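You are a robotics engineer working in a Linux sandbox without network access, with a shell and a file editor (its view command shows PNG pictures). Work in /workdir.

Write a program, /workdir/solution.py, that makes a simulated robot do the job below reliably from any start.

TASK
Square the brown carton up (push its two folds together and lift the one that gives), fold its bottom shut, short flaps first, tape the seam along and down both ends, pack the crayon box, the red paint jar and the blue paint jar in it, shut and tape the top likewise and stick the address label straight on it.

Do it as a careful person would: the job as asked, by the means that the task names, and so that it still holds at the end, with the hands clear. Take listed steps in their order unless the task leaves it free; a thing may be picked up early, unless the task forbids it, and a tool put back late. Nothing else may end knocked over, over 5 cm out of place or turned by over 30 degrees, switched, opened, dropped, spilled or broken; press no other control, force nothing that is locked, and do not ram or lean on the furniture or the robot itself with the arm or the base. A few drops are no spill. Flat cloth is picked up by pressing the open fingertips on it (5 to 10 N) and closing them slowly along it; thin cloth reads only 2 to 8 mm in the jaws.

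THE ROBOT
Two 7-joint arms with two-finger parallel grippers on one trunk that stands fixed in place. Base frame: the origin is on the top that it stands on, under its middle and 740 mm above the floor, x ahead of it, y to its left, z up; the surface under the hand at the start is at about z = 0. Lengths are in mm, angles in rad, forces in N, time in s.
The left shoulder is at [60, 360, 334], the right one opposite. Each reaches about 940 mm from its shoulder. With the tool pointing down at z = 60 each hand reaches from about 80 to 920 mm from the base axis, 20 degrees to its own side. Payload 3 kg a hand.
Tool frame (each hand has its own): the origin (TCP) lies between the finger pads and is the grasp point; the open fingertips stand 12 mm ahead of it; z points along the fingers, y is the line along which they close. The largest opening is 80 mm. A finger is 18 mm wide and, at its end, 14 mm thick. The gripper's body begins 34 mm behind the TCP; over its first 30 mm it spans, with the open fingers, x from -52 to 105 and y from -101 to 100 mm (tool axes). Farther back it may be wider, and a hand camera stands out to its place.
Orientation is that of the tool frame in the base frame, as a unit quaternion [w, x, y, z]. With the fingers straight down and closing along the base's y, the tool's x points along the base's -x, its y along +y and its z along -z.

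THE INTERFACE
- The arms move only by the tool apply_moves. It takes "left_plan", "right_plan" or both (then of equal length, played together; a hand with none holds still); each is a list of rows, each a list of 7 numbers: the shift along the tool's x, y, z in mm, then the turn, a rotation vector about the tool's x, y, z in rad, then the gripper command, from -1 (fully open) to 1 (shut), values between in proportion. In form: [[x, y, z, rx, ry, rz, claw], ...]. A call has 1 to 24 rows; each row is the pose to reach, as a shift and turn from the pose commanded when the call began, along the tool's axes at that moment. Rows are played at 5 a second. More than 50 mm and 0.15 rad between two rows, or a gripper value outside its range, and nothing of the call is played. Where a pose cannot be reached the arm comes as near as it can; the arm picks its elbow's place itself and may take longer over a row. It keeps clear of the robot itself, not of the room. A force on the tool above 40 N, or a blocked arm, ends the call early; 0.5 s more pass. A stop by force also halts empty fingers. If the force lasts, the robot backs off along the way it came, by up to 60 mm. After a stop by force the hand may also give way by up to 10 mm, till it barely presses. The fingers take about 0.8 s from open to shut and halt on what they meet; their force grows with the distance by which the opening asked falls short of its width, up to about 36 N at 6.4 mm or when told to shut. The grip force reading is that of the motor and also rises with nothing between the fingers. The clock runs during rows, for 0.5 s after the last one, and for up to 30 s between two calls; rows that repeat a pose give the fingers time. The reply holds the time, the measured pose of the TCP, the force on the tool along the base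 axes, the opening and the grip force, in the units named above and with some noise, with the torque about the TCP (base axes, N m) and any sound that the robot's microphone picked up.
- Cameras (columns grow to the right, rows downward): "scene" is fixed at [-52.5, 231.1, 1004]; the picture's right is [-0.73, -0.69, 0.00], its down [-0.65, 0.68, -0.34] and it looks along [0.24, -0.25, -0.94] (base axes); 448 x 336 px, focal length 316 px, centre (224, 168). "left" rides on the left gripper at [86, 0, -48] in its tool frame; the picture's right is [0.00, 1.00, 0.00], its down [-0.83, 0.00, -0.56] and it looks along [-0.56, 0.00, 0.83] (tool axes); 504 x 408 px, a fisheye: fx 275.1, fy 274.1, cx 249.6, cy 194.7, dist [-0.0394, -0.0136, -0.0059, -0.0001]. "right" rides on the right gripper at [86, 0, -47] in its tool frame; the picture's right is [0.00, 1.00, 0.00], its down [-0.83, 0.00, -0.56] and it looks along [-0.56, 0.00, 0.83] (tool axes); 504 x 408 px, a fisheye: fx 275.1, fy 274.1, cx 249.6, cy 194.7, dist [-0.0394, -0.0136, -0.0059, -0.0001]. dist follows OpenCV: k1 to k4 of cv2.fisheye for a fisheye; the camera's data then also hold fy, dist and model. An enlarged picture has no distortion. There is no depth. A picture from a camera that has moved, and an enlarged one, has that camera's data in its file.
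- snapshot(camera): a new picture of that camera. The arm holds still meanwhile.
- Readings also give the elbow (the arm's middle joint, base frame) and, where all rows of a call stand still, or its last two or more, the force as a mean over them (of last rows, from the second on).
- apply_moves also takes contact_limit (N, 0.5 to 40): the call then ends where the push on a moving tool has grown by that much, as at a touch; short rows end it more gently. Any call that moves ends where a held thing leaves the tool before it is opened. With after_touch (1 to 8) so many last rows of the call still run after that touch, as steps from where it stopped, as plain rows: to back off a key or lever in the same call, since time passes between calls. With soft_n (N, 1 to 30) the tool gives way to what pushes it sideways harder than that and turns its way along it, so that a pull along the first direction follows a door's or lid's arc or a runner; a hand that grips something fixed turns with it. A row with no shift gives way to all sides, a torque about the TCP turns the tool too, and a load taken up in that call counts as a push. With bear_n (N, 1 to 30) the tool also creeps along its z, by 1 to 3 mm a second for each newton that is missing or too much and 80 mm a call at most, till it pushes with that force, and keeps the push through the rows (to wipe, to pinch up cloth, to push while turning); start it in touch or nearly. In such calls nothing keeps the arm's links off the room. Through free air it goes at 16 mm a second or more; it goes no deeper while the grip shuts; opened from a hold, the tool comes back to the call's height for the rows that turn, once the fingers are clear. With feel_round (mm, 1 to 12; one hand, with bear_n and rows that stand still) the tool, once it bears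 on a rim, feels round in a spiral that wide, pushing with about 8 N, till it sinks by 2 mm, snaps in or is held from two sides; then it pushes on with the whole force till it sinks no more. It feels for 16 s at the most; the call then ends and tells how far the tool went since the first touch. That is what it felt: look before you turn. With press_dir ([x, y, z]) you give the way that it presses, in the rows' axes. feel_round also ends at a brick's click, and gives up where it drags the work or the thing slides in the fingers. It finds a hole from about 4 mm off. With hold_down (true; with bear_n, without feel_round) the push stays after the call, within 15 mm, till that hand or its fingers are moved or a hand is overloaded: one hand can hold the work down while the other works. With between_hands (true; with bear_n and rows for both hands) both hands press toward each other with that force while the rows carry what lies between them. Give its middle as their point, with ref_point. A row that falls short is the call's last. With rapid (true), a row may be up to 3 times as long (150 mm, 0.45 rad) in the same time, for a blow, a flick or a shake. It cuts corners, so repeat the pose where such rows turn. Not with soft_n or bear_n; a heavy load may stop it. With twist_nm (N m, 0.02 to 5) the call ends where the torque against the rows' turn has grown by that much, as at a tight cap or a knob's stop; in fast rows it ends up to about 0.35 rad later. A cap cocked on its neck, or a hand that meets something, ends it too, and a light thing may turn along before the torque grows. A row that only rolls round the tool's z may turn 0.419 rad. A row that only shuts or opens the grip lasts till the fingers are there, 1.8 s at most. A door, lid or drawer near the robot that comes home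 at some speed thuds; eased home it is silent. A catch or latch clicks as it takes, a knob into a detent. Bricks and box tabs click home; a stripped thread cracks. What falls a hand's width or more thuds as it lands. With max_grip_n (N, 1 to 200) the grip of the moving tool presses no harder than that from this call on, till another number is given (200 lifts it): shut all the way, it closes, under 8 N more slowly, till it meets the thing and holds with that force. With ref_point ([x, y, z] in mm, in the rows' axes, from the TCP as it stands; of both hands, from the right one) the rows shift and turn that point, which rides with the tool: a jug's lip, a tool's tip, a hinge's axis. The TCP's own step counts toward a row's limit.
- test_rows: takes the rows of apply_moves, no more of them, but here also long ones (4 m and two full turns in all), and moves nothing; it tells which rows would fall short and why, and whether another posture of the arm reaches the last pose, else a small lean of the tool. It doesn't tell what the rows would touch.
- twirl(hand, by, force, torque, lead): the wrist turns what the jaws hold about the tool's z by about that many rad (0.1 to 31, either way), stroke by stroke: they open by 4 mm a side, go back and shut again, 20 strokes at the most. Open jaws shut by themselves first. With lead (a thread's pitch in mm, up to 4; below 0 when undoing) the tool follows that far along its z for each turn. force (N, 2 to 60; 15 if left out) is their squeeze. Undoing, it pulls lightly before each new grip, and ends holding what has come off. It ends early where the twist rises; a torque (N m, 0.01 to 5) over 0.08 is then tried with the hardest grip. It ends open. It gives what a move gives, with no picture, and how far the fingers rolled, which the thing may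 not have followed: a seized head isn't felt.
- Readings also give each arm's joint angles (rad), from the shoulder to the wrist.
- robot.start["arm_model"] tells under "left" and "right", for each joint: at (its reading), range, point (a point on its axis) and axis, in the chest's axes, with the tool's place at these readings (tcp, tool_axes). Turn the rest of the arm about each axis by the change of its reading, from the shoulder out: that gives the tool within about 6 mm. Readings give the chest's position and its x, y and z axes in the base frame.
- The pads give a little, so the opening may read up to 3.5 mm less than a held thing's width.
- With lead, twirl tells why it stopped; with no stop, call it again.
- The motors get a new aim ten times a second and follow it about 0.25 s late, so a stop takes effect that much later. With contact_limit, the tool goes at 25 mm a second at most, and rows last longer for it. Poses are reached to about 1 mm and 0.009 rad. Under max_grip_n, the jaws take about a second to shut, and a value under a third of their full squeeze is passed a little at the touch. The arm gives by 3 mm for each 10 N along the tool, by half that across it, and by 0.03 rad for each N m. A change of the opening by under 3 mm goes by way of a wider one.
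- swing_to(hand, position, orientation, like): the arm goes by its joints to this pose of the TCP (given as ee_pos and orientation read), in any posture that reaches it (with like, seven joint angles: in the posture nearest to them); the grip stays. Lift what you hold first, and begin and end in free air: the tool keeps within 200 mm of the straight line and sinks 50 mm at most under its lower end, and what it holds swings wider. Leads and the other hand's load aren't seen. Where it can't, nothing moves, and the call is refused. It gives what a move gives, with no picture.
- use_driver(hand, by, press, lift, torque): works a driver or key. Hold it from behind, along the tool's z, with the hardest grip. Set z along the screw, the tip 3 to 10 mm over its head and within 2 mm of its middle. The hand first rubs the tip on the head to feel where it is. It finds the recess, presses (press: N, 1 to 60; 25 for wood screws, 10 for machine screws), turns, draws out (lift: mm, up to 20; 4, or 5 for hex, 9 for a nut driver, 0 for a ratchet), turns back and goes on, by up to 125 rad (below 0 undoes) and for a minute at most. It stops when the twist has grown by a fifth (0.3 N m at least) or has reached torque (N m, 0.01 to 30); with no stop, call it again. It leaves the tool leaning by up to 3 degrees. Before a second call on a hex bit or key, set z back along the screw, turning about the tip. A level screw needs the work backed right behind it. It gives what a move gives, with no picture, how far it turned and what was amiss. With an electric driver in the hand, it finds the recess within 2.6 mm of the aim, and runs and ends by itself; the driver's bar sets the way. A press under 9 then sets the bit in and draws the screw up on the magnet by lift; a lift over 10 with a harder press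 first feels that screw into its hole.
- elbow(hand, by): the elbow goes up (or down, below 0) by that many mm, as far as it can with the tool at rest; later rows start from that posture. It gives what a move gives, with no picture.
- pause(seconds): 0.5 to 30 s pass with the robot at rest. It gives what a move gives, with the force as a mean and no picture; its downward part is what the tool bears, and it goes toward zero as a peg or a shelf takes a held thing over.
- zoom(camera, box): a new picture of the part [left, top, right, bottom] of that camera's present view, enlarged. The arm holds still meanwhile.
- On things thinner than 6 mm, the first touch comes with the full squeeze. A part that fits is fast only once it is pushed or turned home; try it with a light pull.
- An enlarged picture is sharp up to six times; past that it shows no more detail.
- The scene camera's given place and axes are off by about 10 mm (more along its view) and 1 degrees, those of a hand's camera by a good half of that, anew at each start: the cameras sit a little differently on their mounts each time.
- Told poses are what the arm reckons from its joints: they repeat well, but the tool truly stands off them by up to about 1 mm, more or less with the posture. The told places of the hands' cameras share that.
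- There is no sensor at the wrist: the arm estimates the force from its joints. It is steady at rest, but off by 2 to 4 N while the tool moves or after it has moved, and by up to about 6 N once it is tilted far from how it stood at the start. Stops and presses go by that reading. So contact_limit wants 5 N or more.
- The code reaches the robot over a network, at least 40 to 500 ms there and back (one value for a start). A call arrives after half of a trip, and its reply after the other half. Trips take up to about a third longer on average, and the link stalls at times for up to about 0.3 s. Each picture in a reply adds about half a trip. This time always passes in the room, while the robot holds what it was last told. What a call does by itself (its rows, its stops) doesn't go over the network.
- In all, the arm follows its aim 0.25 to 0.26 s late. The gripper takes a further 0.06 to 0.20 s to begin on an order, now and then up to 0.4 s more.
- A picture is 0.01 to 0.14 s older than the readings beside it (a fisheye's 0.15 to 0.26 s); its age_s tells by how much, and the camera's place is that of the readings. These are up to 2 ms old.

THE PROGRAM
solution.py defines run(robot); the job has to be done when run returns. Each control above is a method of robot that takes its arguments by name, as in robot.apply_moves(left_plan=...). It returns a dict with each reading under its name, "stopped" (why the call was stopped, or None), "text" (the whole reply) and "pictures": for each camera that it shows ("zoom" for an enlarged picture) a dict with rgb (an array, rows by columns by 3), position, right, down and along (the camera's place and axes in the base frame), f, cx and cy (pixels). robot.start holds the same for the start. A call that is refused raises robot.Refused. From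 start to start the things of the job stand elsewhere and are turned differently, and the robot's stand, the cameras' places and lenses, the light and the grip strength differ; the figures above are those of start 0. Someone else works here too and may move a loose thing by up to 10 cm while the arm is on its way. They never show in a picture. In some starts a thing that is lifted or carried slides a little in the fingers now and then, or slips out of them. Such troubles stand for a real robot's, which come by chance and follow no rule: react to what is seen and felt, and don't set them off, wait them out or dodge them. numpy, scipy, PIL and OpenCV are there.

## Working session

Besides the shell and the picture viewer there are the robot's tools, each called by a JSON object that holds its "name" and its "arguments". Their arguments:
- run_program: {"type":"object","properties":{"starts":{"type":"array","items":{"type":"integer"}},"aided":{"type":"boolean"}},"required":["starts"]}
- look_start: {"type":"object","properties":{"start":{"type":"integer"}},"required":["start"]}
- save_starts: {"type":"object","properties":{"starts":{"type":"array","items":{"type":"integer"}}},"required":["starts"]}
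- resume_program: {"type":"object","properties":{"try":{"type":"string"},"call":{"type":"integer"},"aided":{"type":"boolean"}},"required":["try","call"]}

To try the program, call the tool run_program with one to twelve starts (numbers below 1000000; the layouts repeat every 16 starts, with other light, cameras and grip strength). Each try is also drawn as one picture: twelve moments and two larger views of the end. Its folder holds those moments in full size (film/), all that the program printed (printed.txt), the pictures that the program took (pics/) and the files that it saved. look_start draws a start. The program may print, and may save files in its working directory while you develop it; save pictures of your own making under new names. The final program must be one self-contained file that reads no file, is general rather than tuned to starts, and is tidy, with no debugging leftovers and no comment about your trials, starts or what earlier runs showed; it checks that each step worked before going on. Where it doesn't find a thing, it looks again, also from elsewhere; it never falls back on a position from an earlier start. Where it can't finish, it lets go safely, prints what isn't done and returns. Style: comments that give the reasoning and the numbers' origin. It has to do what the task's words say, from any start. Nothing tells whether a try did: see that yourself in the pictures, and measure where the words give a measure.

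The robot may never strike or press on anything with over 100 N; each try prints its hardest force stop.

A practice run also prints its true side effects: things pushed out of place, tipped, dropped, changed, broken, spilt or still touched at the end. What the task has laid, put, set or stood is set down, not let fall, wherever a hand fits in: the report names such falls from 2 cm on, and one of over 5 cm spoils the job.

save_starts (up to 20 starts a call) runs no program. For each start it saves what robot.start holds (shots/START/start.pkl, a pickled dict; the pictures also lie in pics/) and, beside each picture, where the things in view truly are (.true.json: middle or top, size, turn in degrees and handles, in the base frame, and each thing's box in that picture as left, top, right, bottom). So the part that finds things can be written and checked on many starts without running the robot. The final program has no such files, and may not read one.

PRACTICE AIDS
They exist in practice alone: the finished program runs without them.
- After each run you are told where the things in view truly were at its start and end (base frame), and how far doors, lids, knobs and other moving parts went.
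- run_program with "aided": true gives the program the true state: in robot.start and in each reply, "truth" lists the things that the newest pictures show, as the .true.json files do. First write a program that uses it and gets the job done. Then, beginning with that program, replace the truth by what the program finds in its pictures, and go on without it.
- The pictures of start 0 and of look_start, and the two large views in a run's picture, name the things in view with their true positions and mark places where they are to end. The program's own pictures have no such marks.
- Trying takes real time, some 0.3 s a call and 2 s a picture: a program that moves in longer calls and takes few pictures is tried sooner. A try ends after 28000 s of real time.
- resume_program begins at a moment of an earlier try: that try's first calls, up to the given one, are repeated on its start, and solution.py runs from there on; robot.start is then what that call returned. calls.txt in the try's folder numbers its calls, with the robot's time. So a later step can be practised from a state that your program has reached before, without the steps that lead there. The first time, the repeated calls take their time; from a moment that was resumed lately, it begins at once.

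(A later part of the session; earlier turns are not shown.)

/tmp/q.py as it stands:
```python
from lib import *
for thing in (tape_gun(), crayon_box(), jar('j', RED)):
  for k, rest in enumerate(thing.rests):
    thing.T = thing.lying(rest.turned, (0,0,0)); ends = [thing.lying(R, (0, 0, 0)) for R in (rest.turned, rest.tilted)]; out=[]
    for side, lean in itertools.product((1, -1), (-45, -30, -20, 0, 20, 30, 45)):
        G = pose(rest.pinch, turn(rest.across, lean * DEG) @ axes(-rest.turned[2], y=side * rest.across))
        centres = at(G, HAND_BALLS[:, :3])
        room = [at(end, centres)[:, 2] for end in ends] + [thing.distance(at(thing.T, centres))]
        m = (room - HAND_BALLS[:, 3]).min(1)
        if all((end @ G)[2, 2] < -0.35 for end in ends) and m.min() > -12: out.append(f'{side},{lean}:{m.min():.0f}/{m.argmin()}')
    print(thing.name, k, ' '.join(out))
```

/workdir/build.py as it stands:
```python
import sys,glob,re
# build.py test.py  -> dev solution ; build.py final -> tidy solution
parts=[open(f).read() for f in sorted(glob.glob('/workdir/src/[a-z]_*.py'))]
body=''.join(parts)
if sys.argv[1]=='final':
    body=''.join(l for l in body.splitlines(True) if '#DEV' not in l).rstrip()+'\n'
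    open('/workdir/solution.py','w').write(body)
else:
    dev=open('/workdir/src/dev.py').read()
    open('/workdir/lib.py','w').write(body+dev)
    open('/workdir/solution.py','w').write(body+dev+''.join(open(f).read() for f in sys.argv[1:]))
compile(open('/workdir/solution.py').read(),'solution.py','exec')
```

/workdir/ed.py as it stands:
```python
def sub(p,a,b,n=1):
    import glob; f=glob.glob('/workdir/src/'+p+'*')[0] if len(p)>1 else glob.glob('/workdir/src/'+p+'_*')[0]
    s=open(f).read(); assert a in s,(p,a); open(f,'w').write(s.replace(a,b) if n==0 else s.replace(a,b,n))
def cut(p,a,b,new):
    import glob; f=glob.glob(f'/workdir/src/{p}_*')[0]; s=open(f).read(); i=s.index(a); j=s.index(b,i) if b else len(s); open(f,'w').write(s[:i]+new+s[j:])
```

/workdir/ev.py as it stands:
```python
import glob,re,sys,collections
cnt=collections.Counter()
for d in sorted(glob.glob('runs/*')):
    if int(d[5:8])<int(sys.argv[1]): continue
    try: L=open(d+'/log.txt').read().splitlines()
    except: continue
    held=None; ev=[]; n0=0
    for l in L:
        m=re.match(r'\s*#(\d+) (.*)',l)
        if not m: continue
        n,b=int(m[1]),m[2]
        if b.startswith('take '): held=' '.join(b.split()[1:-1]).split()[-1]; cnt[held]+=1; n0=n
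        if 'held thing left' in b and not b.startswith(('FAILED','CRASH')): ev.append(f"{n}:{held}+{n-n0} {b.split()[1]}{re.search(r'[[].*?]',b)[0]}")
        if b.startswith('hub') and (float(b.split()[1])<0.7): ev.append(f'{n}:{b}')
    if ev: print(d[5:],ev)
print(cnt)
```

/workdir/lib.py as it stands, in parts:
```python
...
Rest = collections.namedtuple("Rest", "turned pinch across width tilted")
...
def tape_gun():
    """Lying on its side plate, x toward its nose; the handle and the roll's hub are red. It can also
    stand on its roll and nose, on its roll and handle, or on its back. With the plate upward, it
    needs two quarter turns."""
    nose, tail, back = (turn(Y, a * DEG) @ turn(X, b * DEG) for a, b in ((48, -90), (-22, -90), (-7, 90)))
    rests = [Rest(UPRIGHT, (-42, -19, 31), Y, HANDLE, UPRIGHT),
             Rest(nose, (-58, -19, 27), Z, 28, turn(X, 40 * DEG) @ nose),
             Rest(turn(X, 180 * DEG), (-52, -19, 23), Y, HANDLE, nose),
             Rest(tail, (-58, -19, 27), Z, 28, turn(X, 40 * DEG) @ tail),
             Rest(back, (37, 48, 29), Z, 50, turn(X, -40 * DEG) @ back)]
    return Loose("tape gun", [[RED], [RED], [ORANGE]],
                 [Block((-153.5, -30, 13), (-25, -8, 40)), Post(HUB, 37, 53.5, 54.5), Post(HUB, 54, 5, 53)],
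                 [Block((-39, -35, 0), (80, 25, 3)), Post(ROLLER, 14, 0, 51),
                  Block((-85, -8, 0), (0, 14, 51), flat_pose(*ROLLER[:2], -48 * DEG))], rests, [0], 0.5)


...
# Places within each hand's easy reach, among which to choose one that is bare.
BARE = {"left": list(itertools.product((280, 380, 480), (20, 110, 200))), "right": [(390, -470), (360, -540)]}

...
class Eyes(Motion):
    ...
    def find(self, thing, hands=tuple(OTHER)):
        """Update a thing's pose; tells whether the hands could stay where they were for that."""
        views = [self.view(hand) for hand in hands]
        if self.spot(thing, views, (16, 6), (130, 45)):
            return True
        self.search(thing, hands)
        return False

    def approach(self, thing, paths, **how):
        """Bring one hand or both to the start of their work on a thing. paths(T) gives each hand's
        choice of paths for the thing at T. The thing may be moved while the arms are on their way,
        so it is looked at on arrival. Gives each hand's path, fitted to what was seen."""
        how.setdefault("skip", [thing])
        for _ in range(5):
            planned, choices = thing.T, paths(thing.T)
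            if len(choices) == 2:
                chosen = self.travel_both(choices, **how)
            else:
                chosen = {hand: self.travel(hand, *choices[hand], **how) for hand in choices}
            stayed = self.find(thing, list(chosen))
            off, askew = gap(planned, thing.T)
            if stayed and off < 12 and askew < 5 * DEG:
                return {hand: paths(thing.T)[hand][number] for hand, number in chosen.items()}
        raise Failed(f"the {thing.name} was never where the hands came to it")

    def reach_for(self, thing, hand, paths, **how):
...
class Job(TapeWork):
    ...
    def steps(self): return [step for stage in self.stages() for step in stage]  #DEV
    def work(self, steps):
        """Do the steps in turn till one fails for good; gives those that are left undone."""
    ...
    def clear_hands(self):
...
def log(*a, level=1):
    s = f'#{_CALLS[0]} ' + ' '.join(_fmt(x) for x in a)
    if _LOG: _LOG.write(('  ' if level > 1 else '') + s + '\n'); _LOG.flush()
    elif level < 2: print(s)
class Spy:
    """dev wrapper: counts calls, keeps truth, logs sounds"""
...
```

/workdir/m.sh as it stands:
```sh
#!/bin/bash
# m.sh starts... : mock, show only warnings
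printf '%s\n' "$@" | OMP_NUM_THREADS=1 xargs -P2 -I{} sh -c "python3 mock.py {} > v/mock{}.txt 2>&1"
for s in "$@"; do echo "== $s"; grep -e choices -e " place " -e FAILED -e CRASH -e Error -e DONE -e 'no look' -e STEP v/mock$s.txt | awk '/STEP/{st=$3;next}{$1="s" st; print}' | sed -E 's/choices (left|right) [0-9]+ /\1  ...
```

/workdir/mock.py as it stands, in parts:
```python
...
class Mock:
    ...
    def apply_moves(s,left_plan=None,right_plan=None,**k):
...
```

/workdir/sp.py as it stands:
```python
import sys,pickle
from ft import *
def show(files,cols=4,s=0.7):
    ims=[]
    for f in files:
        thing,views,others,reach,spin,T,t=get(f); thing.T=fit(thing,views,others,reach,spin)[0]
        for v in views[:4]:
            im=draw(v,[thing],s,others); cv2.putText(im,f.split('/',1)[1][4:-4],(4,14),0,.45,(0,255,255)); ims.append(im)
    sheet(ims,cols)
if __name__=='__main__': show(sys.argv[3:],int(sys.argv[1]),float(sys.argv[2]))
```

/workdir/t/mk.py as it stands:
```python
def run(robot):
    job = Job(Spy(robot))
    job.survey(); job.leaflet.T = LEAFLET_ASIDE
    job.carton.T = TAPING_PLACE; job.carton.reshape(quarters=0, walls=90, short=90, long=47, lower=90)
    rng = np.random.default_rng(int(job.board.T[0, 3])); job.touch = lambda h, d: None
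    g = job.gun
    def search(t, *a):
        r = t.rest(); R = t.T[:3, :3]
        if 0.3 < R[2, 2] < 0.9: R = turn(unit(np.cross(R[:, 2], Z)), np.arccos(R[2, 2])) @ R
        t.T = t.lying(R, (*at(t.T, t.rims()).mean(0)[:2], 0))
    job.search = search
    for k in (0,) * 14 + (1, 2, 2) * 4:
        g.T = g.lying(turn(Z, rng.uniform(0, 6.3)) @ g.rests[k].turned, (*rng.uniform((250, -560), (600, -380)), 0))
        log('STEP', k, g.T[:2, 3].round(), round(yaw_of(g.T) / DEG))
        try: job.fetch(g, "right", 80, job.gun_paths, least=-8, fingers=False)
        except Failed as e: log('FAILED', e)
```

```bash
cd /workdir && echo $PYTHONPATH; cp /tmp/q.py q1.py; python3 q1.py; python3 sp.py 1 1.4 runs/065_start4/spot131_blu16.pkl
```

```text
tape gun 0 1,-20:-10/2 1,0:19/2 1,20:1/2 1,30:-9/2 -1,-45:-11/2 -1,-30:6/2 -1,-20:16/2 -1,0:10/2
tape gun 1 1,-20:-12/2 1,20:-12/2 1,30:-7/2 1,45:17/2 -1,20:6/2 -1,30:16/2 -1,45:11/2
tape gun 2 1,30:5/2
tape gun 3 1,-45:-12/2 1,-30:3/1 1,-20:6/1 1,0:6/2 -1,-45:-4/1 -1,-30:3/1 -1,-20:3/2
tape gun 4 1,-45:1/2 1,-30:14/2 1,-20:16/2 1,0:19/2 1,20:18/2 1,30:17/2 1,45:14/2 -1,-45:10/2 -1,-30:14/2 -1,-20:16/2 -1,0:19/2 -1,20:18/2 -1,30:17/2 -1,45:14/2
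crayon box 0 1,-30:3/0 1,-20:20/0 1,0:32/2 1,20:24/2 1,30:17/2 1,45:7/2 -1,-45:7/2 -1,-30:17/2 -1,-20:24/2 -1,0:32/2 -1,20:20/0 -1,30:3/0
crayon box 1 1,-45:-1/0 1,-30:6/1 1,-20:10/1 1,0:14/1 1,20:10/1 1,30:6/1 1,45:-1/1 -1,-45:-1/1 -1,-30:6/1 -1,-20:10/1 -1,0:14/1 -1,20:10/1 -1,30:6/1 -1,45:-1/0
crayon box 2 1,20:-2/1 1,30:12/2 1,45:13/2 -1,0:16/2 -1,20:13/2 -1,30:12/2 -1,45:13/2
j 0 1,-45:-11/0 1,-30:16/0 1,-20:24/2 1,0:27/2 1,20:24/2 1,30:20/2 1,45:14/2 -1,-45:14/2 -1,-30:20/2 -1,-20:24/2 -1,0:27/2 -1,20:24/2 -1,30:16/0 -1,45:-11/0
j 1 1,30:-7/1 1,45:1/2 -1,0:-4/1 -1,20:6/2 -1,30:3/2
j 2 1,30:-2/1 1,45:6/2 -1,0:2/1 -1,20:14/2 -1,30:6/0
```

View /workdir/v/m.png

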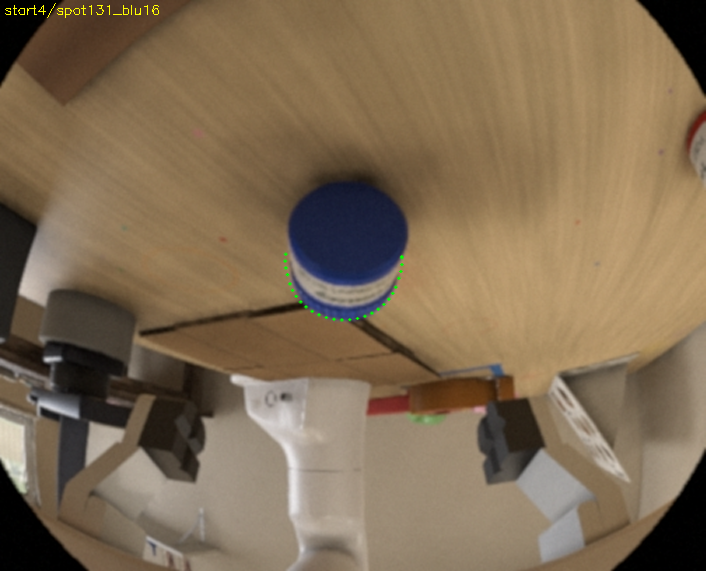

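```bash
cd /workdir && cat > q2.py <<'EOF'
from ed import *
sub('f','''        how.setdefault("skip", [thing])
        for _ in range(5):''','''        how.setdefault("skip", [thing])
        hidden = False      # whether it proved to be in its place, though it didn't show from there
        for _ in range(5):''')
sub('f','''            stayed = self.find(thing, list(chosen))
''','''            stayed = hidden or self.find(thing, list(chosen))
''')
sub('f','''for hand, number in chosen.items()}
        raise''','''for hand, number in chosen.items()}
            hidden = not stayed and off < 12
        raise''')
sub('e','Rest(nose, (-58, -19, 27), Z, 28,','Rest(nose, (-58, -19, 27), Z, 35,')
sub('e','Rest(tail, (-58, -19, 27), Z, 28,','Rest(tail, (-58, -19, 27), Z, 35,')
sub('f','"right": [(390, -470), (360, -540)]','"right": [(440, -470), (410, -520)]')
EOF
python3 q2.py; python3 build.py t/mk.py; ./m.sh 4 11 >/dev/null; for s in 4 11; do grep -e STEP -e "put right" -e FAILED -e Error v/mock$s.txt | sed -E 's/^#[0-9]+ //; s/put right tape gun/PR/' | tr '\n' ';' | sed 's/STEP/\nS/g' | grep -e PR -e FAIL; done
```

```text
S 0 [420.0 -551.0] 111;PR 0 True;
S 0 [444.0 -566.0] 94;PR 0 True;
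S 0 [483.0 -345.0] -75;PR 0 True;
S 0 [275.0 -469.0] -54;PR 0 True;
S 0 [211.0 -382.0] 2;PR 0 True;FAILED the right hand found no way to [ 170. -402.  121.];
S 0 [536.0 -531.0] 115;PR 0 True;
S 1 [497.0 -458.0] -64;PR 1 True;
S 2 [513.0 -451.0] -53;PR 2 True;PR 1 True;
S 2 [596.0 -420.0] -122;PR 2 False;PR 2 True;PR 1 True;
S 1 [450.0 -516.0] -72;PR 1 True;
S 2 [568.0 -525.0] -166;PR 2 False;PR 2 True;PR 1 True;
S 2 [463.0 -429.0] -171;PR 2 True;PR 1 True;
S 1 [335.0 -468.0] 22;PR 1 True;
S 2 [324.0 -351.0] -95;PR 2 True;PR 1 True;
S 2 [603.0 -542.0] 139;PR 2 False;PR 2 True;PR 1 True;
S 1 [318.0 -507.0] -88;PR 1 True;
S 2 [564.0 -482.0] 124;PR 2 True;PR 1 True;
S 2 [417.0 -472.0] -110;PR 2 True;PR 1 True;
S 0 [426.0 -560.0] 68;PR 0 True;
S 0 [564.0 -451.0] 145;PR 0 True;
S 1 [328.0 -475.0] -62;PR 1 True;
S 2 [294.0 -470.0] 51;PR 2 True;PR 1 True;
S 2 [603.0 -491.0] 92;PR 2 False;PR 2 True;PR 1 True;
S 1 [326.0 -340.0] -113;PR 1 True;
S 2 [429.0 -530.0] -153;PR 2 True;PR 1 True;
S 2 [543.0 -432.0] 150;PR 2 False;PR 2 True;PR 1 True;
S 1 [277.0 -599.0] 34;PR 1 True;
S 2 [488.0 -482.0] -101;PR 2 True;PR 1 True;
S 2 [396.0 -502.0] 67;PR 2 True;PR 1 True;
S 1 [255.0 -507.0] 33;PR 1 True;
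S 2 [330.0 -487.0] 35;PR 2 True;PR 1 True;
S 2 [411.0 -535.0] 118;PR 2 False;PR 2 True;PR 1 True;
```

```bash
cd /workdir && python3 ev.py 53 | cut -c1-200 | head -50
```

```text
054_start22 ['380:gun+42 right[231.2 -572.1 132.3]']
056_start17 ['136:hub 0.41 [0.75 0.00 -1.25]', '171:gun+36 right[210.0 -577.0 31.9]']
056_start3 ['442:gun+73 left[-31.2 116.8 94.6]']
058_start101 ['147:hub 0.01 [-0.75 0.00 -16.8]']
058_start104 ['337:hub 0.64 [1.00 0.00 -2.50]']
058_start105 ['284:jar+1 left[237.3 112.5 110.0]', '396:gun+8 right[612.4 -491.3 309.7]']
058_start114 ['257:jar+1 left[343.2 195.8 110.2]', '268:jar+1 left[361.8 179.2 110.5]']
059_start116 ['246:box+2 left[397.4 -144.6 198.9]', '398:gun+42 right[328.4 -479.3 95.2]']
059_start118 ['426:hub 0.08 [-6.00 0.00 6.75]', '453:hub 0.03 [-9.00 0.00 -14.0]']
062_start128 ['267:jar+1 left[390.4 253.0 111.1]']
062_start131 ['167:hub 0.38 [3.75 2.75 0.00]', '394:hub 0.50 [2.75 2.50 0.00]', '429:hub 0.49 [3.75 2.75 -0.25]']
062_start132 ['420:gun+5 right[439.3 -394.9 181.2]']
062_start135 ['263:box+2 left[367.4 -32.8 199.1]']
063_start135 ['47:gun+35 left[440.2 114.3 113.1]']
Counter({'gun': 133, 'jar': 103, 'leaflet': 95, 'box': 56, 'label': 42})/workdir/ev.py:13: FutureWarning: Possible nested set at position 1
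  if 'held thing left' in b and not b.startswith(('FAILED','CRASH')): ev.append(f"{n}:{held}+{n-n0} {b.split()[1]}{re.search(r'[[].*?]',b)[0]}")
```

```bash
cd /workdir && cat > t/x4.py <<'EOF'
def run(robot):
    rng = np.random.default_rng(int(robot.start['left_ee_pos'][0] * 10)); st = dict(count=0, plan=[int(rng.integers(1, 4)), int(rng.integers(3, 6)), int(rng.integers(6, 10))])
    class Fault(Spy):
        def __getattr__(s, n):
            g = Spy.__getattr__(s, n)
            def h(**k):
                r = g(**k)
                if n == 'swing_to' and k['hand'] == 'right' and job.arm['right'].held is job.gun and 'put_right' not in [f.name for f in traceback.extract_stack()]:
                    st['count'] += 1
                    if st['plan'] and st['count'] >= st['plan'][0]:
                        log('INJECT', st['plan'].pop(0), r['right_ee_pos']); st['count'] = 0
                        r = s.apply_moves(right_plan=[[0, 0, 0, 0, 0, 0, -1]] * 8 + [[0, 0, 0, 0, 0, 0, 1]] * 7)
                return r
            return h
    job = Job(Fault(robot))
    try:
        log('UNDONE', [s[0] for s in job.work(job.steps()[:6] + [job.steps()[14]])]); job.clear_hands()
    except Exception: log('CRASH', traceback.format_exc()[-900:])
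EOF
python3 build.py t/x4.py
```

```text
(no output)
```

{"name": "run_program", "arguments": {"starts": [6,7,8,9,10,11]}}

```text
start 6: the program ran to its end; ended at 692 s after 288 calls; force stops 0; side effects: rag green was pushed out of place; picture: runs/066_start6/film.png
truly, at the start (base frame, mm): brown carton middle [111.0, -165.0, 2.0], turned -90.0 degrees; crayon box middle [321.0, 199.0, 17.0], turned 103.0 degrees; brown carton inside top [68.0, -165.0, 74.0], turned -90.0 degrees; paint jar middle [243.0, 140.0, 26.0], turned 100.0 degrees; paint jar middle [228.0, 229.0, 26.0], turned 100.0 degrees; address label middle [22.0, 165.0, 75.0], turned -90.0 degrees; carton leaflet middle [510.0, -165.0, 133.0], turned -90.0 degrees; goods board middle [280.0, 192.0, 3.0], turned 100.0 degrees; brown carton front top flap middle [194.0, -165.0, 2.0], turned to 0.0 degrees (shut 90.0, open 0.0); brown carton left top flap middle [190.0, -135.0, 8.0], turned to 0.0 degrees (shut 90.0, open 0.0); brown carton back top flap middle [194.0, -305.0, 11.0], turned to 0.0 degrees (shut 90.0, open 0.0); purple painting shirt middle [370.0, 541.0, 6.0], its own corners (two of the hem, then the upper outer ends) [[203.0, 310.0, 8.0], [536.0, 310.0, 3.0], [621.0, 655.0, 3.0], [118.0, 655.0, 8.0]], the middle of its top edge [370.0, 744.0, 6.0], 100% lying open; orange painting shirt middle [330.0, 541.0, 2.0], its own corners (two of the hem, then the upper outer ends) [[163.0, 310.0, 2.0], [497.0, 310.0, 2.0], [582.0, 656.0, 2.0], [77.0, 656.0, 3.0]], the middle of its top edge [330.0, 744.0, 2.0], 100% lying open
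truly, at the end (base frame, mm): brown carton middle [378.0, -127.0, 119.0], turned -77.0 degrees; crayon box middle [321.0, 199.0, 17.0], turned 103.0 degrees; brown carton inside top [448.0, -111.0, 161.0], turned -77.0 degrees; paint jar middle [243.0, 140.0, 26.0], turned 100.0 degrees; paint jar middle [228.0, 229.0, 26.0], turned 100.0 degrees; address label middle [22.0, 165.0, 75.0], turned -90.0 degrees; red tape gun middle [510.0, -434.0, 49.0], turned 100.0 degrees; brown carton right bottom flap middle [462.0, -176.0, 165.0], turned to 88.0 degrees (shut 90.0, open 0.0); brown carton right wall middle [471.0, -210.0, 119.0], turned to 90.1 degrees (shut 90.0, open 0.0); purple painting shirt middle [370.0, 541.0, 6.0], its own corners (two of the hem, then the upper outer ends) [[203.0, 310.0, 8.0], [536.0, 310.0, 3.0], [621.0, 655.0, 3.0], [118.0, 655.0, 8.0]], the middle of its top edge [370.0, 744.0, 6.0], 100% lying open; orange painting shirt middle [330.0, 541.0, 2.0], its own corners (two of the hem, then the upper outer ends) [[163.0, 310.0, 2.0], [497.0, 310.0, 2.0], [582.0, 656.0, 2.0], [77.0, 656.0, 3.0]], the middle of its top edge [330.0, 744.0, 2.0], 100% lying open; brown carton front bottom flap middle [405.0, -121.0, 189.0], turned to 52.6 degrees (shut 90.0, open 0.0); brown carton back bottom flap middle [490.0, -101.0, 189.0], turned to 52.7 degrees (shut 90.0, open 0.0)
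truly, parts that move: brown carton front top flap turns from 90 (shut) to 0 (open) degrees: 0 at the start, -0.1 to 0.7 on the way, 0.7 at the end; brown carton left top flap turns from 90 (shut) to 0 (open) degrees: 0 at the start, 0 to 0.4 on the way, 0.3 at the end; brown carton back top flap turns from 90 (shut) to 0 (open) degrees: 0 at the start, 0 to 1.2 on the way, 1.1 at the end; brown carton left wall turns from 90 (shut) to 0 (open) degrees: 2 at the start, 2 to 135 on the way, 90.2 at the end; brown carton back wall turns from 90 (shut) to 0 (open) degrees: 178 at the start, 45 to 178 on the way, 89.9 at the end; brown carton back bottom flap turns from 90 (shut) to 0 (open) degrees: 0 at the start, 0 to 90.3 on the way, 52.7 at the end; brown carton front bottom flap turns from 90 (shut) to 0 (open) degrees: 0 at the start, 0 to 90.3 on the way, 52.6 at the end; brown carton left bottom flap turns from 90 (shut) to 0 (open) degrees: 0 at the start, 0 to 150.1 on the way, 87.1 at the end
Trying again, as the jaws missed the tape gun.
Trying again, as the tape gun slipped out of the fingers.
Trying again, as the tape gun slid in the fingers.
Trying again, as the tape gun slipped out of the fingers.
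Could not tape the bottom: the tape gun slipped out of the fingers.

start 7: the program ran to its end; ended at 481 s after 193 calls; force stops 4, the hardest at 40 N; side effects: none; picture: runs/066_start7/film.png
truly, at the start (base frame, mm): crayon box middle [348.0, 145.0, 17.0], turned 21.0 degrees; brown carton inside top [81.0, -87.0, 74.0], turned -88.0 degrees; paint jar middle [278.0, 213.0, 26.0], turned 18.0 degrees; paint jar middle [364.0, 241.0, 26.0], turned 18.0 degrees; address label middle [27.0, 177.0, 75.0], turned -113.0 degrees; carton leaflet middle [492.0, -173.0, 133.0], turned -92.0 degrees; purple painting shirt middle [370.0, 541.0, 6.0], its own corners (two of the hem, then the upper outer ends) [[203.0, 310.0, 8.0], [536.0, 310.0, 3.0], [622.0, 655.0, 3.0], [118.0, 655.0, 8.0]], the middle of its top edge [370.0, 744.0, 6.0], 100% lying open; orange painting shirt middle [330.0, 541.0, 2.0], its own corners (two of the hem, then the upper outer ends) [[163.0, 310.0, 2.0], [497.0, 310.0, 2.0], [582.0, 656.0, 2.0], [78.0, 656.0, 3.0]], the middle of its top edge [330.0, 744.0, 2.0], 100% lying open; goods board middle [335.0, 184.0, 3.0], turned 18.0 degrees
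truly, at the end (base frame, mm): brown carton middle [384.0, -160.0, 119.0], turned -76.0 degrees; crayon box middle [348.0, 145.0, 17.0], turned 21.0 degrees; brown carton inside top [454.0, -142.0, 161.0], turned -76.0 degrees; paint jar middle [278.0, 213.0, 26.0], turned 18.0 degrees; paint jar middle [364.0, 241.0, 26.0], turned 18.0 degrees; address label middle [27.0, 177.0, 75.0], turned -113.0 degrees; brown carton right bottom flap middle [470.0, -206.0, 165.0], turned to 87.9 degrees (shut 90.0, open 0.0); brown carton right wall middle [479.0, -240.0, 119.0], turned to 90.2 degrees (shut 90.0, open 0.0); brown carton front bottom flap middle [411.0, -153.0, 190.0], turned to 50.3 degrees (shut 90.0, open 0.0); purple painting shirt middle [370.0, 541.0, 6.0], its own corners (two of the hem, then the upper outer ends) [[203.0, 310.0, 8.0], [536.0, 310.0, 3.0], [622.0, 655.0, 3.0], [118.0, 655.0, 8.0]], the middle of its top edge [370.0, 744.0, 6.0], 100% lying open; orange painting shirt middle [330.0, 541.0, 2.0], its own corners (two of the hem, then the upper outer ends) [[163.0, 310.0, 2.0], [497.0, 310.0, 2.0], [582.0, 656.0, 2.0], [78.0, 656.0, 3.0]], the middle of its top edge [330.0, 744.0, 2.0], 100% lying open; brown carton back bottom flap middle [496.0, -131.0, 189.0], turned to 51.5 degrees (shut 90.0, open 0.0); red tape gun middle [436.0, -675.0, 27.0], turned -110.0 degrees; brown carton right top flap middle [479.0, -241.0, 39.0], turned to -0.0 degrees (shut 90.0, open 0.0)
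truly, parts that move: brown carton back top flap turns from 90 (shut) to 0 (open) degrees: 0 at the start, 0 to 0.5 on the way, 0 at the end; brown carton front top flap turns from 90 (shut) to 0 (open) degrees: 0 at the start, 0 to 0.9 on the way, 0.9 at the end; brown carton left top flap turns from 90 (shut) to 0 (open) degrees: 0 at the start, 0 to 0.5 on the way, 0.3 at the end; brown carton back wall turns from 90 (shut) to 0 (open) degrees: 178 at the start, 45 to 178 on the way, 89.8 at the end; brown carton back bottom flap turns from 90 (shut) to 0 (open) degrees: 0 at the start, 0 to 87.9 on the way, 51.5 at the end; brown carton left wall turns from 90 (shut) to 0 (open) degrees: 2 at the start, 2 to 135 on the way, 90.2 at the end; brown carton right top flap turns from 90 (shut) to 0 (open) degrees: -0 at the start, -0 to -0 on the way, -0 at the end; brown carton left bottom flap turns from 90 (shut) to 0 (open) degrees: 0 at the start, 0 to 149.9 on the way, 87.1 at the end
Trying again, as the tape gun slipped out of the fingers.
Trying again, as a move was stopped (stopped in row 7 (right hand): the force on the tool passed its limit at 40 N (the readings are from after the stop); the commanded pose is now the measured one).
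Trying again, as a move was stopped (stopped in row 7 (right hand): the force on the tool passed its limit at 40 N (the readings are from after the stop); the commanded pose is now the measured one).
Trying again, as a move was stopped (stopped in row 8 (right hand): the force on the tool passed its limit at 40 N (the readings are from after the stop); the commanded pose is now the measured one).
Could not tape the bottom: a move was stopped (stopped in row 9 (right hand): the force on the tool passed its limit at 40 N (the readings are from after the stop); the commanded pose is now the measured one).

start 8: the program ran to its end; ended at 780 s after 210 calls; force stops 0; side effects: none; picture: runs/066_start8/film.png
truly, at the start (base frame, mm): crayon box middle [263.0, 108.0, 17.0], turned 88.0 degrees; brown carton inside top [68.0, -165.0, 74.0], turned -90.0 degrees; paint jar middle [173.0, 70.0, 26.0], turned 85.0 degrees; paint jar middle [180.0, 160.0, 26.0], turned 85.0 degrees; address label middle [22.0, 165.0, 75.0], turned -90.0 degrees; carton leaflet middle [510.0, -165.0, 133.0], turned -90.0 degrees; brown carton back top flap middle [194.0, -305.0, 11.0], turned to 0.0 degrees (shut 90.0, open 0.0); goods board middle [221.0, 111.0, 3.0], turned 85.0 degrees; red tape gun middle [170.0, -515.0, 29.0], turned 10.0 degrees; brown carton front top flap middle [194.0, -165.0, 2.0], turned to 0.0 degrees (shut 90.0, open 0.0)
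truly, at the end (base frame, mm): brown carton middle [388.0, -167.0, 119.0], turned -76.0 degrees; crayon box middle [263.0, 108.0, 17.0], turned 88.0 degrees; brown carton inside top [457.0, -150.0, 161.0], turned -76.0 degrees; paint jar middle [173.0, 70.0, 26.0], turned 85.0 degrees; paint jar middle [180.0, 160.0, 26.0], turned 85.0 degrees; address label middle [22.0, 165.0, 75.0], turned -90.0 degrees; brown carton right bottom flap middle [472.0, -213.0, 164.0], turned to 88.1 degrees (shut 90.0, open 0.0); brown carton right wall middle [481.0, -248.0, 119.0], turned to 90.8 degrees (shut 90.0, open 0.0); brown carton front bottom flap middle [414.0, -160.0, 190.0], turned to 50.9 degrees (shut 90.0, open 0.0); purple painting shirt middle [370.0, 541.0, 6.0], its own corners (two of the hem, then the upper outer ends) [[203.0, 310.0, 8.0], [536.0, 310.0, 3.0], [621.0, 655.0, 3.0], [118.0, 655.0, 8.0]], the middle of its top edge [370.0, 744.0, 6.0], 100% lying open; orange painting shirt middle [330.0, 541.0, 2.0], its own corners (two of the hem, then the upper outer ends) [[163.0, 310.0, 2.0], [497.0, 310.0, 2.0], [582.0, 656.0, 2.0], [77.0, 656.0, 3.0]], the middle of its top edge [330.0, 744.0, 2.0], 100% lying open; brown carton back bottom flap middle [500.0, -137.0, 190.0], turned to 51.0 degrees (shut 90.0, open 0.0); brown carton right top flap middle [481.0, -248.0, 39.0], turned to -0.0 degrees (shut 90.0, open 0.0)
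truly, parts that move: brown carton back top flap turns from 90 (shut) to 0 (open) degrees: 0 at the start, 0 to 0.8 on the way, 0.3 at the end; brown carton front top flap turns from 90 (shut) to 0 (open) degrees: 0 at the start, 0 to 0.7 on the way, 0.7 at the end; brown carton left top flap turns from 90 (shut) to 0 (open) degrees: 0 at the start, 0 to 0.5 on the way, 0.3 at the end; brown carton back wall turns from 90 (shut) to 0 (open) degrees: 178 at the start, 45 to 178 on the way, 89.2 at the end; brown carton left wall turns from 90 (shut) to 0 (open) degrees: 2 at the start, 2 to 135 on the way, 90.8 at the end; brown carton back bottom flap turns from 90 (shut) to 0 (open) degrees: 0 at the start, 0 to 87 on the way, 51 at the end; brown carton front bottom flap turns from 90 (shut) to 0 (open) degrees: 0 at the start, 0 to 86.9 on the way, 50.9 at the end; brown carton left bottom flap turns from 90 (shut) to 0 (open) degrees: 0 at the start, 0 to 151.3 on the way, 88.4 at the end
Trying again, as the tape gun does not sit right in the jaws.
Trying again, as the tape gun slipped out of the fingers.
Trying again, as the tape gun was not found.
Trying again, as the tape gun was not found.
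Could not tape the bottom: the tape gun was not found.

start 9: the program ran to its end; ended at 889 s after 386 calls; force stops 1, the hardest at 40 N; side effects: none; picture: runs/066_start9/film.png
truly, at the start (base frame, mm): crayon box middle [299.0, 187.0, 17.0], turned 170.0 degrees; brown carton inside top [31.0, -180.0, 74.0], turned -87.0 degrees; paint jar middle [324.0, 92.0, 26.0], turned 167.0 degrees; paint jar middle [236.0, 112.0, 26.0], turned 167.0 degrees; address label middle [22.0, 148.0, 75.0], turned -81.0 degrees; carton leaflet middle [512.0, -188.0, 133.0], turned -96.0 degrees
truly, at the end (base frame, mm): brown carton middle [384.0, -160.0, 119.0], turned -75.0 degrees; crayon box middle [299.0, 187.0, 17.0], turned 170.0 degrees; brown carton inside top [454.0, -141.0, 161.0], turned -75.0 degrees; paint jar middle [324.0, 92.0, 26.0], turned 167.0 degrees; paint jar middle [236.0, 112.0, 26.0], turned 167.0 degrees; brown carton right bottom flap middle [471.0, -205.0, 163.0], turned to 90.0 degrees (shut 90.0, open 0.0); brown carton right wall middle [480.0, -240.0, 119.0], turned to 90.0 degrees (shut 90.0, open 0.0); purple painting shirt middle [370.0, 541.0, 6.0], its own corners (two of the hem, then the upper outer ends) [[203.0, 310.0, 8.0], [536.0, 310.0, 3.0], [622.0, 655.0, 3.0], [118.0, 655.0, 8.0]], the middle of its top edge [370.0, 744.0, 6.0], 100% lying open; brown carton front bottom flap middle [419.0, -151.0, 167.0], turned to 90.3 degrees (shut 90.0, open 0.0); orange painting shirt middle [330.0, 541.0, 2.0], its own corners (two of the hem, then the upper outer ends) [[163.0, 310.0, 2.0], [497.0, 310.0, 2.0], [582.0, 656.0, 2.0], [78.0, 656.0, 3.0]], the middle of its top edge [330.0, 744.0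, 2.0], 100% lying open; red tape gun middle [178.0, -526.0, 29.0], turned 16.0 degrees; brown carton back bottom flap middle [489.0, -132.0, 167.0], turned to 90.3 degrees (shut 90.0, open 0.0); brown carton right top flap middle [480.0, -240.0, 39.0], turned to -0.0 degrees (shut 90.0, open 0.0)
truly, parts that move: brown carton back top flap turns from 90 (shut) to 0 (open) degrees: 0 at the start, 0 to 1.5 on the way, 1 at the end; brown carton front top flap turns from 90 (shut) to 0 (open) degrees: 0 at the start, 0 to 0.8 on the way, 0 at the end; brown carton left top flap turns from 90 (shut) to 0 (open) degrees: 0 at the start, 0 to 0.5 on the way, 0.3 at the end; brown carton back wall turns from 90 (shut) to 0 (open) degrees: 178 at the start, 45 to 178 on the way, 90 at the end; brown carton left wall turns from 90 (shut) to 0 (open) degrees: 2 at the start, 2 to 135 on the way, 90 at the end; brown carton back bottom flap turns from 90 (shut) to 0 (open) degrees: 0 at the start, 0 to 90.3 on the way, 90.3 at the end; brown carton right top flap turns from 90 (shut) to 0 (open) degrees: -0 at the start, -0 to -0 on the way, -0 at the end; brown carton left bottom flap turns from 90 (shut) to 0 (open) degrees: 0 at the start, 0 to 149.3 on the way, 90 at the end
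Trying again, as the tape gun slipped out of the fingers.
Trying again, as the tape gun slipped out of the fingers.
Trying again, as the tape gun slipped out of the fingers.

start 10: the program ran to its end; ended at 946 s after 360 calls; force stops 0; side effects: none; picture: runs/066_start10/film.png
truly, at the start (base frame, mm): crayon box middle [214.0, 38.0, 17.0], turned -86.0 degrees; brown carton inside top [50.0, -184.0, 74.0], turned -86.0 degrees; paint jar middle [300.0, 84.0, 26.0], turned -89.0 degrees; paint jar middle [301.0, -6.0, 26.0], turned -89.0 degrees; address label middle [7.0, 149.0, 75.0], turned -105.0 degrees; carton leaflet middle [514.0, -176.0, 133.0], turned -97.0 degrees; red tape gun middle [172.0, -545.0, 29.0], turned 16.0 degrees; brown carton back top flap middle [184.0, -316.0, 11.0], turned to 0.0 degrees (shut 90.0, open 0.0)
truly, at the end (base frame, mm): brown carton middle [374.0, -141.0, 119.0], turned -78.0 degrees; crayon box middle [214.0, 38.0, 17.0], turned -86.0 degrees; brown carton inside top [444.0, -126.0, 161.0], turned -78.0 degrees; paint jar middle [300.0, 84.0, 26.0], turned -89.0 degrees; paint jar middle [301.0, -6.0, 26.0], turned -89.0 degrees; brown carton right bottom flap middle [458.0, -190.0, 163.0], turned to 90.0 degrees (shut 90.0, open 0.0); brown carton right wall middle [466.0, -225.0, 119.0], turned to 90.4 degrees (shut 90.0, open 0.0); purple painting shirt middle [370.0, 541.0, 6.0], its own corners (two of the hem, then the upper outer ends) [[203.0, 310.0, 8.0], [536.0, 310.0, 3.0], [621.0, 655.0, 3.0], [118.0, 655.0, 8.0]], the middle of its top edge [370.0, 744.0, 6.0], 100% lying open; orange painting shirt middle [330.0, 541.0, 2.0], its own corners (two of the hem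, then the upper outer ends) [[163.0, 310.0, 2.0], [497.0, 310.0, 2.0], [582.0, 656.0, 2.0], [77.0, 656.0, 3.0]], the middle of its top edge [330.0, 744.0, 2.0], 100% lying open; brown carton front bottom flap middle [409.0, -134.0, 167.0], turned to 90.3 degrees (shut 90.0, open 0.0); red tape gun middle [173.0, -546.0, 29.0], turned 15.0 degrees; brown carton back bottom flap middle [479.0, -117.0, 167.0], turned to 90.3 degrees (shut 90.0, open 0.0); brown carton right top flap middle [466.0, -224.0, 39.0], turned to 1.1 degrees (shut 90.0, open 0.0)
truly, parts that move: brown carton back top flap turns from 90 (shut) to 0 (open) degrees: 0 at the start, 0 to 1.6 on the way, 1 at the end; brown carton front top flap turns from 90 (shut) to 0 (open) degrees: 0 at the start, 0 to 1.2 on the way, 0.3 at the end; brown carton left top flap turns from 90 (shut) to 0 (open) degrees: 0 at the start, 0 to 0.5 on the way, 0.3 at the end; brown carton back wall turns from 90 (shut) to 0 (open) degrees: 178 at the start, 45 to 178 on the way, 89.6 at the end; brown carton left wall turns from 90 (shut) to 0 (open) degrees: 2 at the start, 2 to 135 on the way, 90.4 at the end; brown carton back bottom flap turns from 90 (shut) to 0 (open) degrees: 0 at the start, 0 to 90.4 on the way, 90.3 at the end; brown carton left bottom flap turns from 90 (shut) to 0 (open) degrees: 0 at the start, 0 to 149.3 on the way, 90 at the end; brown carton front bottom flap turns from 90 (shut) to 0 (open) degrees: 0 at the start, 0 to 90.3 on the way, 90.3 at the end
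Trying again, as the tape gun slipped out of the fingers.
Trying again, as the tape gun slipped out of the fingers.
Trying again, as the tape gun slipped out of the fingers.

start 11: the program ran to its end; ended at 819 s after 342 calls; force stops 0; side effects: none; picture: runs/066_start11/film.png
truly, at the start (base frame, mm): brown carton middle [161.0, -103.0, 2.0], turned -89.0 degrees; crayon box middle [376.0, 143.0, 17.0], turned 12.0 degrees; brown carton inside top [119.0, -104.0, 74.0], turned -89.0 degrees; paint jar middle [318.0, 222.0, 26.0], turned 9.0 degrees; paint jar middle [407.0, 235.0, 26.0], turned 9.0 degrees; address label middle [-2.0, 175.0, 75.0], turned -91.0 degrees; carton leaflet middle [506.0, -164.0, 133.0], turned -82.0 degrees; goods board middle [369.0, 184.0, 3.0], turned 9.0 degrees; purple painting shirt middle [370.0, 541.0, 6.0], its own corners (two of the hem, then the upper outer ends) [[203.0, 310.0, 8.0], [536.0, 310.0, 3.0], [622.0, 655.0, 3.0], [118.0, 655.0, 8.0]], the middle of its top edge [370.0, 744.0, 6.0], 100% lying open; orange painting shirt middle [330.0, 541.0, 2.0], its own corners (two of the hem, then the upper outer ends) [[163.0, 310.0, 2.0], [497.0, 310.0, 2.0], [582.0, 656.0, 2.0], [78.0, 656.0, 3.0]], the middle of its top edge [330.0, 744.0, 2.0], 100% lying open
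truly, at the end (base frame, mm): brown carton middle [303.0, -38.0, 119.0], turned -110.0 degrees; brown carton inside top [370.0, -63.0, 161.0], turned -110.0 degrees; address label middle [-2.0, 175.0, 75.0], turned -91.0 degrees; purple painting shirt middle [370.0, 541.0, 6.0], its own corners (two of the hem, then the upper outer ends) [[203.0, 310.0, 8.0], [536.0, 310.0, 3.0], [622.0, 655.0, 3.0], [118.0, 655.0, 8.0]], the middle of its top edge [370.0, 744.0, 6.0], 100% lying open; brown carton right bottom flap middle [347.0, -125.0, 164.0], turned to 88.3 degrees (shut 90.0, open 0.0); brown carton right wall middle [335.0, -159.0, 119.0], turned to 90.1 degrees (shut 90.0, open 0.0)
truly, parts that move: brown carton back top flap turns from 90 (shut) to 0 (open) degrees: 0 at the start, 0 to 1.1 on the way, 0.6 at the end; brown carton right top flap turns from 90 (shut) to 0 (open) degrees: -0 at the start, -0 to -0 on the way, -0 at the end; brown carton front top flap turns from 90 (shut) to 0 (open) degrees: 0 at the start, -0.2 to 0.6 on the way, 0.1 at the end; brown carton left top flap turns from 90 (shut) to 0 (open) degrees: 0 at the start, 0 to 0.4 on the way, 0.3 at the end; brown carton back wall turns from 90 (shut) to 0 (open) degrees: 178 at the start, 45 to 178 on the way, 89.9 at the end; brown carton left wall turns from 90 (shut) to 0 (open) degrees: 2 at the start, 2 to 135 on the way, 90.3 at the end; brown carton back bottom flap turns from 90 (shut) to 0 (open) degrees: 0 at the start, 0 to 87.3 on the way, 51.1 at the end; brown carton front bottom flap turns from 90 (shut) to 0 (open) degrees: 0 at the start, 0 to 85.2 on the way, 49.7 at the end
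Trying again, as the tape gun slipped out of the fingers.
Trying again, as the tape gun slipped out of the fingers.
Trying again, as the right hand found no way to [ 369. -406.  117.].
Trying again, as the right hand found no way to [ 369. -406.  117.].
Could not tape the bottom: the right hand found no way to [ 369. -406.  117.].
```

```bash
cd /workdir; for s in 6 7 8 9 10 11; do echo == $s; awk '/STEP 5/{f=1} f' runs/066_start$s/log.txt | grep -v '^  ' | grep -e INJECT -e FAILED -e "put right" -e "spot tape" -e "passed its" -e "take tape" | awk '!/spot/ || $0 ~ /sup (0\.[5-9]|1\.)/' | sed -E 's/ q \[[^]]*\]//; s/(the )?tape gun //; s/ moved.*//; s/ tape > .*//; s/ err .* F / F /; s/stopped in row.*//' | cut -c1-90 | grep -v "slipped out" | tr '\n' ';'; echo; done
```

```text
== 6
#124 spot 16 sup 0.78 [167.9 -516.0] 9.45;#127 take 25.0;#128 FAILED the jaws missed;#133 spot 16 sup 0.90 [177.6 -541.6] 3.21;#135 spot 16 sup 0.86 [177.0 -541.6] 2.67;#138 take 21.8;#143 INJECT 2 (280.5 -774.8 305.2);#154 spot 240 sup 0.64 [118.2 -885.4] 30.5;#154 spot 240 sup 0.54 [105.8 -893.1] 30.6;#157 put right 1 True;#166 spot 240 sup 0.91 [100.8 -894.1] 28.6;#169 spot 16 sup 0.93 [99.7 -896.2] 29.2;#170 put right 3 True;#172 spot 16 sup 0.92 [102.5 -894.8] 29.4;#174 take 34.3;#197 spot 120 sup 0.93 [413.6 -427.3] -42.8;#202 spot 16 sup 0.88 [411.5 -425.9] -43.0;#205 take 21.8;#221 FAILED slid in the fingers;#226 INJECT 5 (497.2 -577.7 274.7);#237 spot 240 sup 0.86 [496.1 -501.8] 84.7;#237 spot 240 sup 0.60 [437.5 -501.8] 89.2;#240 put right 3 True;#243 spot 16 sup 0.74 [496.3 -503.7] 84.9;#245 take 34.3;#258 spot 120 sup 0.94 [403.7 -416.9] -27.1;#264 spot 16 sup 0.56 [401.2 -415.8] -27.8;#264 spot 130 sup 0.56 [401.2 -416.3] -27.3;#267 take 21.8;#276 INJECT 6 (522.9 -449.3 269.3);
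== 7
#138 spot 16 sup 0.84 [150.6 -544.8] 19.7;#141 take 22.0;#147 INJECT 3 (395.4 -685.5 456.1);#160 spot 240 sup 0.72 [433.7 -674.8] -110.0;#163 put right 2 True;#166 spot 16 sup 0.79 [431.5 -674.7] -111.5;#167 rows right t 446.4 [477.0 -612.2 69.9] F [1.00 -0.80 -0.30] w 49.9 ;#167 FAILED a move was stopped (;#170 put right 2 True;#172 spot 16 sup 0.85 [429.7 -680.0] -111.5;#173 rows right t 454.0 [475.2 -618.2 68.4] F [-0.10 -0.90 -0.40] w 49.9 ;#173 FAILED a move was stopped (;#176 put right 2 True;#179 spot 16 sup 0.61 [428.7 -681.2] -111.5;#179 spot 130 sup 0.60 [431.8 -674.0] -111.3;#180 rows right t 462.7 [471.8 -623.3 62.1] F [-0.80 0.30 0.20] w 49.9 ;#180 FAILED a move was stopped (;#183 put right 2 True;#185 spot 16 sup 0.59 [431.5 -674.7] -111.5;#185 spot 130 sup 0.72 [431.1 -675.0] -111.7;#186 rows right t 470.6 [473.3 -621.2 55.5] F [-0.90 -0.90 0.30] w 49.9 ;#186 FAILED a move was stopped (;
== 8
#124 spot 16 sup 0.89 [168.8 -514.8] 10.00;#127 take 23.8;#129 FAILED does not sit right in the jaws;#134 spot 16 sup 0.91 [172.9 -536.5] 9.45;#137 take 22.2;#143 INJECT 3 (344.8 -798.6 423.0);#166 FAILED was not found search;#185 FAILED was not found search;#204 FAILED was not found search;
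== 9
#123 spot 16 sup 0.89 [175.4 -525.5] 15.7;#126 take 22.0;#132 INJECT 3 (363.0 -794.4 423.4);#143 spot 240 sup 0.50 [264.2 -663.4] 58.0;#146 put right 2 True;#150 take 22.0;#172 spot 120 sup 0.85 [392.2 -476.7] -36.3;#174 put right 1 True;#183 spot 240 sup 0.89 [392.6 -477.1] -36.1;#186 take 34.2;#199 spot 120 sup 0.99 [418.8 -506.0] 29.8;#203 spot 16 sup 0.78 [418.6 -507.3] 28.5;#206 take 22.0;#212 INJECT 4 (576.4 -589.4 464.2);#223 spot 240 sup 0.67 [454.3 -494.7] 68.3;#226 put right 2 True;#231 spot 16 sup 0.59 [454.8 -496.3] 66.6;#231 spot 130 sup 0.59 [454.8 -496.3] 66.6;#233 take 22.0;#254 spot 120 sup 0.85 [392.9 -475.5] -36.1;#256 put right 1 True;#258 spot 16 sup 0.86 [395.2 -476.3] -34.4;#260 take 33.8;#274 spot 120 sup 0.98 [417.7 -508.1] 29.8;#278 spot 16 sup 0.78 [417.6 -509.1] 28.7;#281 take 22.0;#328 INJECT 7 (536.9 -15.3 372.9);#337 spot 240 sup 0.91 [480.5 74.4] 159.5;#340 spot 16 sup 0.93 [481.6 73.1] 158.2;#343 take 22.0;#355 spot 16 sup 0.90 [251.3 -550.6] 10.7;#369 spot 16 sup 0.91 [249.7 -550.6] 9.82;#372 take 22.0;#380 spot 16 sup 0.91 [177.7 -524.1] 15.9;
== 10
#126 spot 16 sup 0.90 [171.7 -544.3] 15.5;#129 take 22.0;#133 INJECT 1 (286.5 -692.1 296.4);#144 spot 240 sup 0.87 [228.1 -830.6] 14.6;#144 spot 240 sup 0.61 [229.7 -835.1] 43.4;#147 spot 16 sup 0.88 [226.7 -829.9] 13.0;#150 take 22.0;#157 INJECT 5 (551.2 -441.2 269.5);#169 spot 240 sup 0.85 [577.7 -435.9] 111.0;#169 spot 240 sup 0.63 [523.3 -455.4] 115.1;#172 put right 3 True;#174 spot 16 sup 0.84 [578.0 -433.5] 112.2;#176 take 33.9;#189 spot 120 sup 0.91 [406.1 -432.7] -40.8;#194 spot 16 sup 0.96 [404.9 -432.3] -40.6;#197 take 22.0;#243 INJECT 7 (633.8 -222.8 330.5);#266 spot 240 sup 0.55 [632.3 -310.5] 92.8;#268 put right 2 True;#272 take 22.0;#292 spot 120 sup 0.86 [396.1 -482.2] -35.0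;#294 put right 1 True;#296 spot 16 sup 0.86 [395.4 -480.7] -33.9;#298 take 33.9;#311 spot 120 sup 0.98 [413.5 -503.4] 26.0;#315 spot 16 sup 0.78 [412.4 -503.1] 24.9;#318 take 22.0;#329 spot 16 sup 0.87 [250.7 -551.9] 9.63;#343 spot 16 sup 0.91 [251.8 -551.2] 10.2;#346 take 22.0;#354 spot 16 sup 0.92 [171.2 -545.7] 14.8;
== 11
#123 spot 16 sup 0.94 [168.3 -539.4] -1.02;#126 take 21.9;#132 INJECT 3 (343.3 -840.2 295.0);#150 spot 240 sup 0.64 [97.0 -797.1] 48.5;#153 put right 2 True;#156 spot 16 sup 0.79 [97.5 -797.4] 47.8;#158 take 21.9;#182 spot 120 sup 0.85 [390.9 -475.3] -35.8;#184 put right 1 True;#186 spot 16 sup 0.86 [392.9 -475.9] -34.1;#188 take 33.8;#201 spot 120 sup 0.96 [400.4 -493.3] 13.7;#205 spot 16 sup 0.87 [399.6 -493.1] 12.6;#208 take 21.9;#214 INJECT 4 (584.6 -541.1 429.8);#226 spot 240 sup 0.79 [501.4 -578.2] -0.74;#229 put right 3 True;#235 spot 16 sup 0.79 [502.8 -580.0] -0.00;#237 take 34.0;#245 FAILED the right hand found no way to [ 369. -406.  117.];#265 spot 240 sup 0.94 [287.9 -610.5] 29.3;#267 put right 3 True;#271 spot 16 sup 0.92 [289.2 -611.2] 29.3;#273 take 33.8;#276 FAILED the right hand found no way to [ 369. -406.  117.];#293 spot 240 sup 0.96 [287.0 -611.8] 29.9;#295 put right 3 True;#300 spot 16 sup 0.91 [287.5 -613.3] 29.9;#302 take 34.0;#307 FAILED the right hand found no way to [ 369. -406.  117.];
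```

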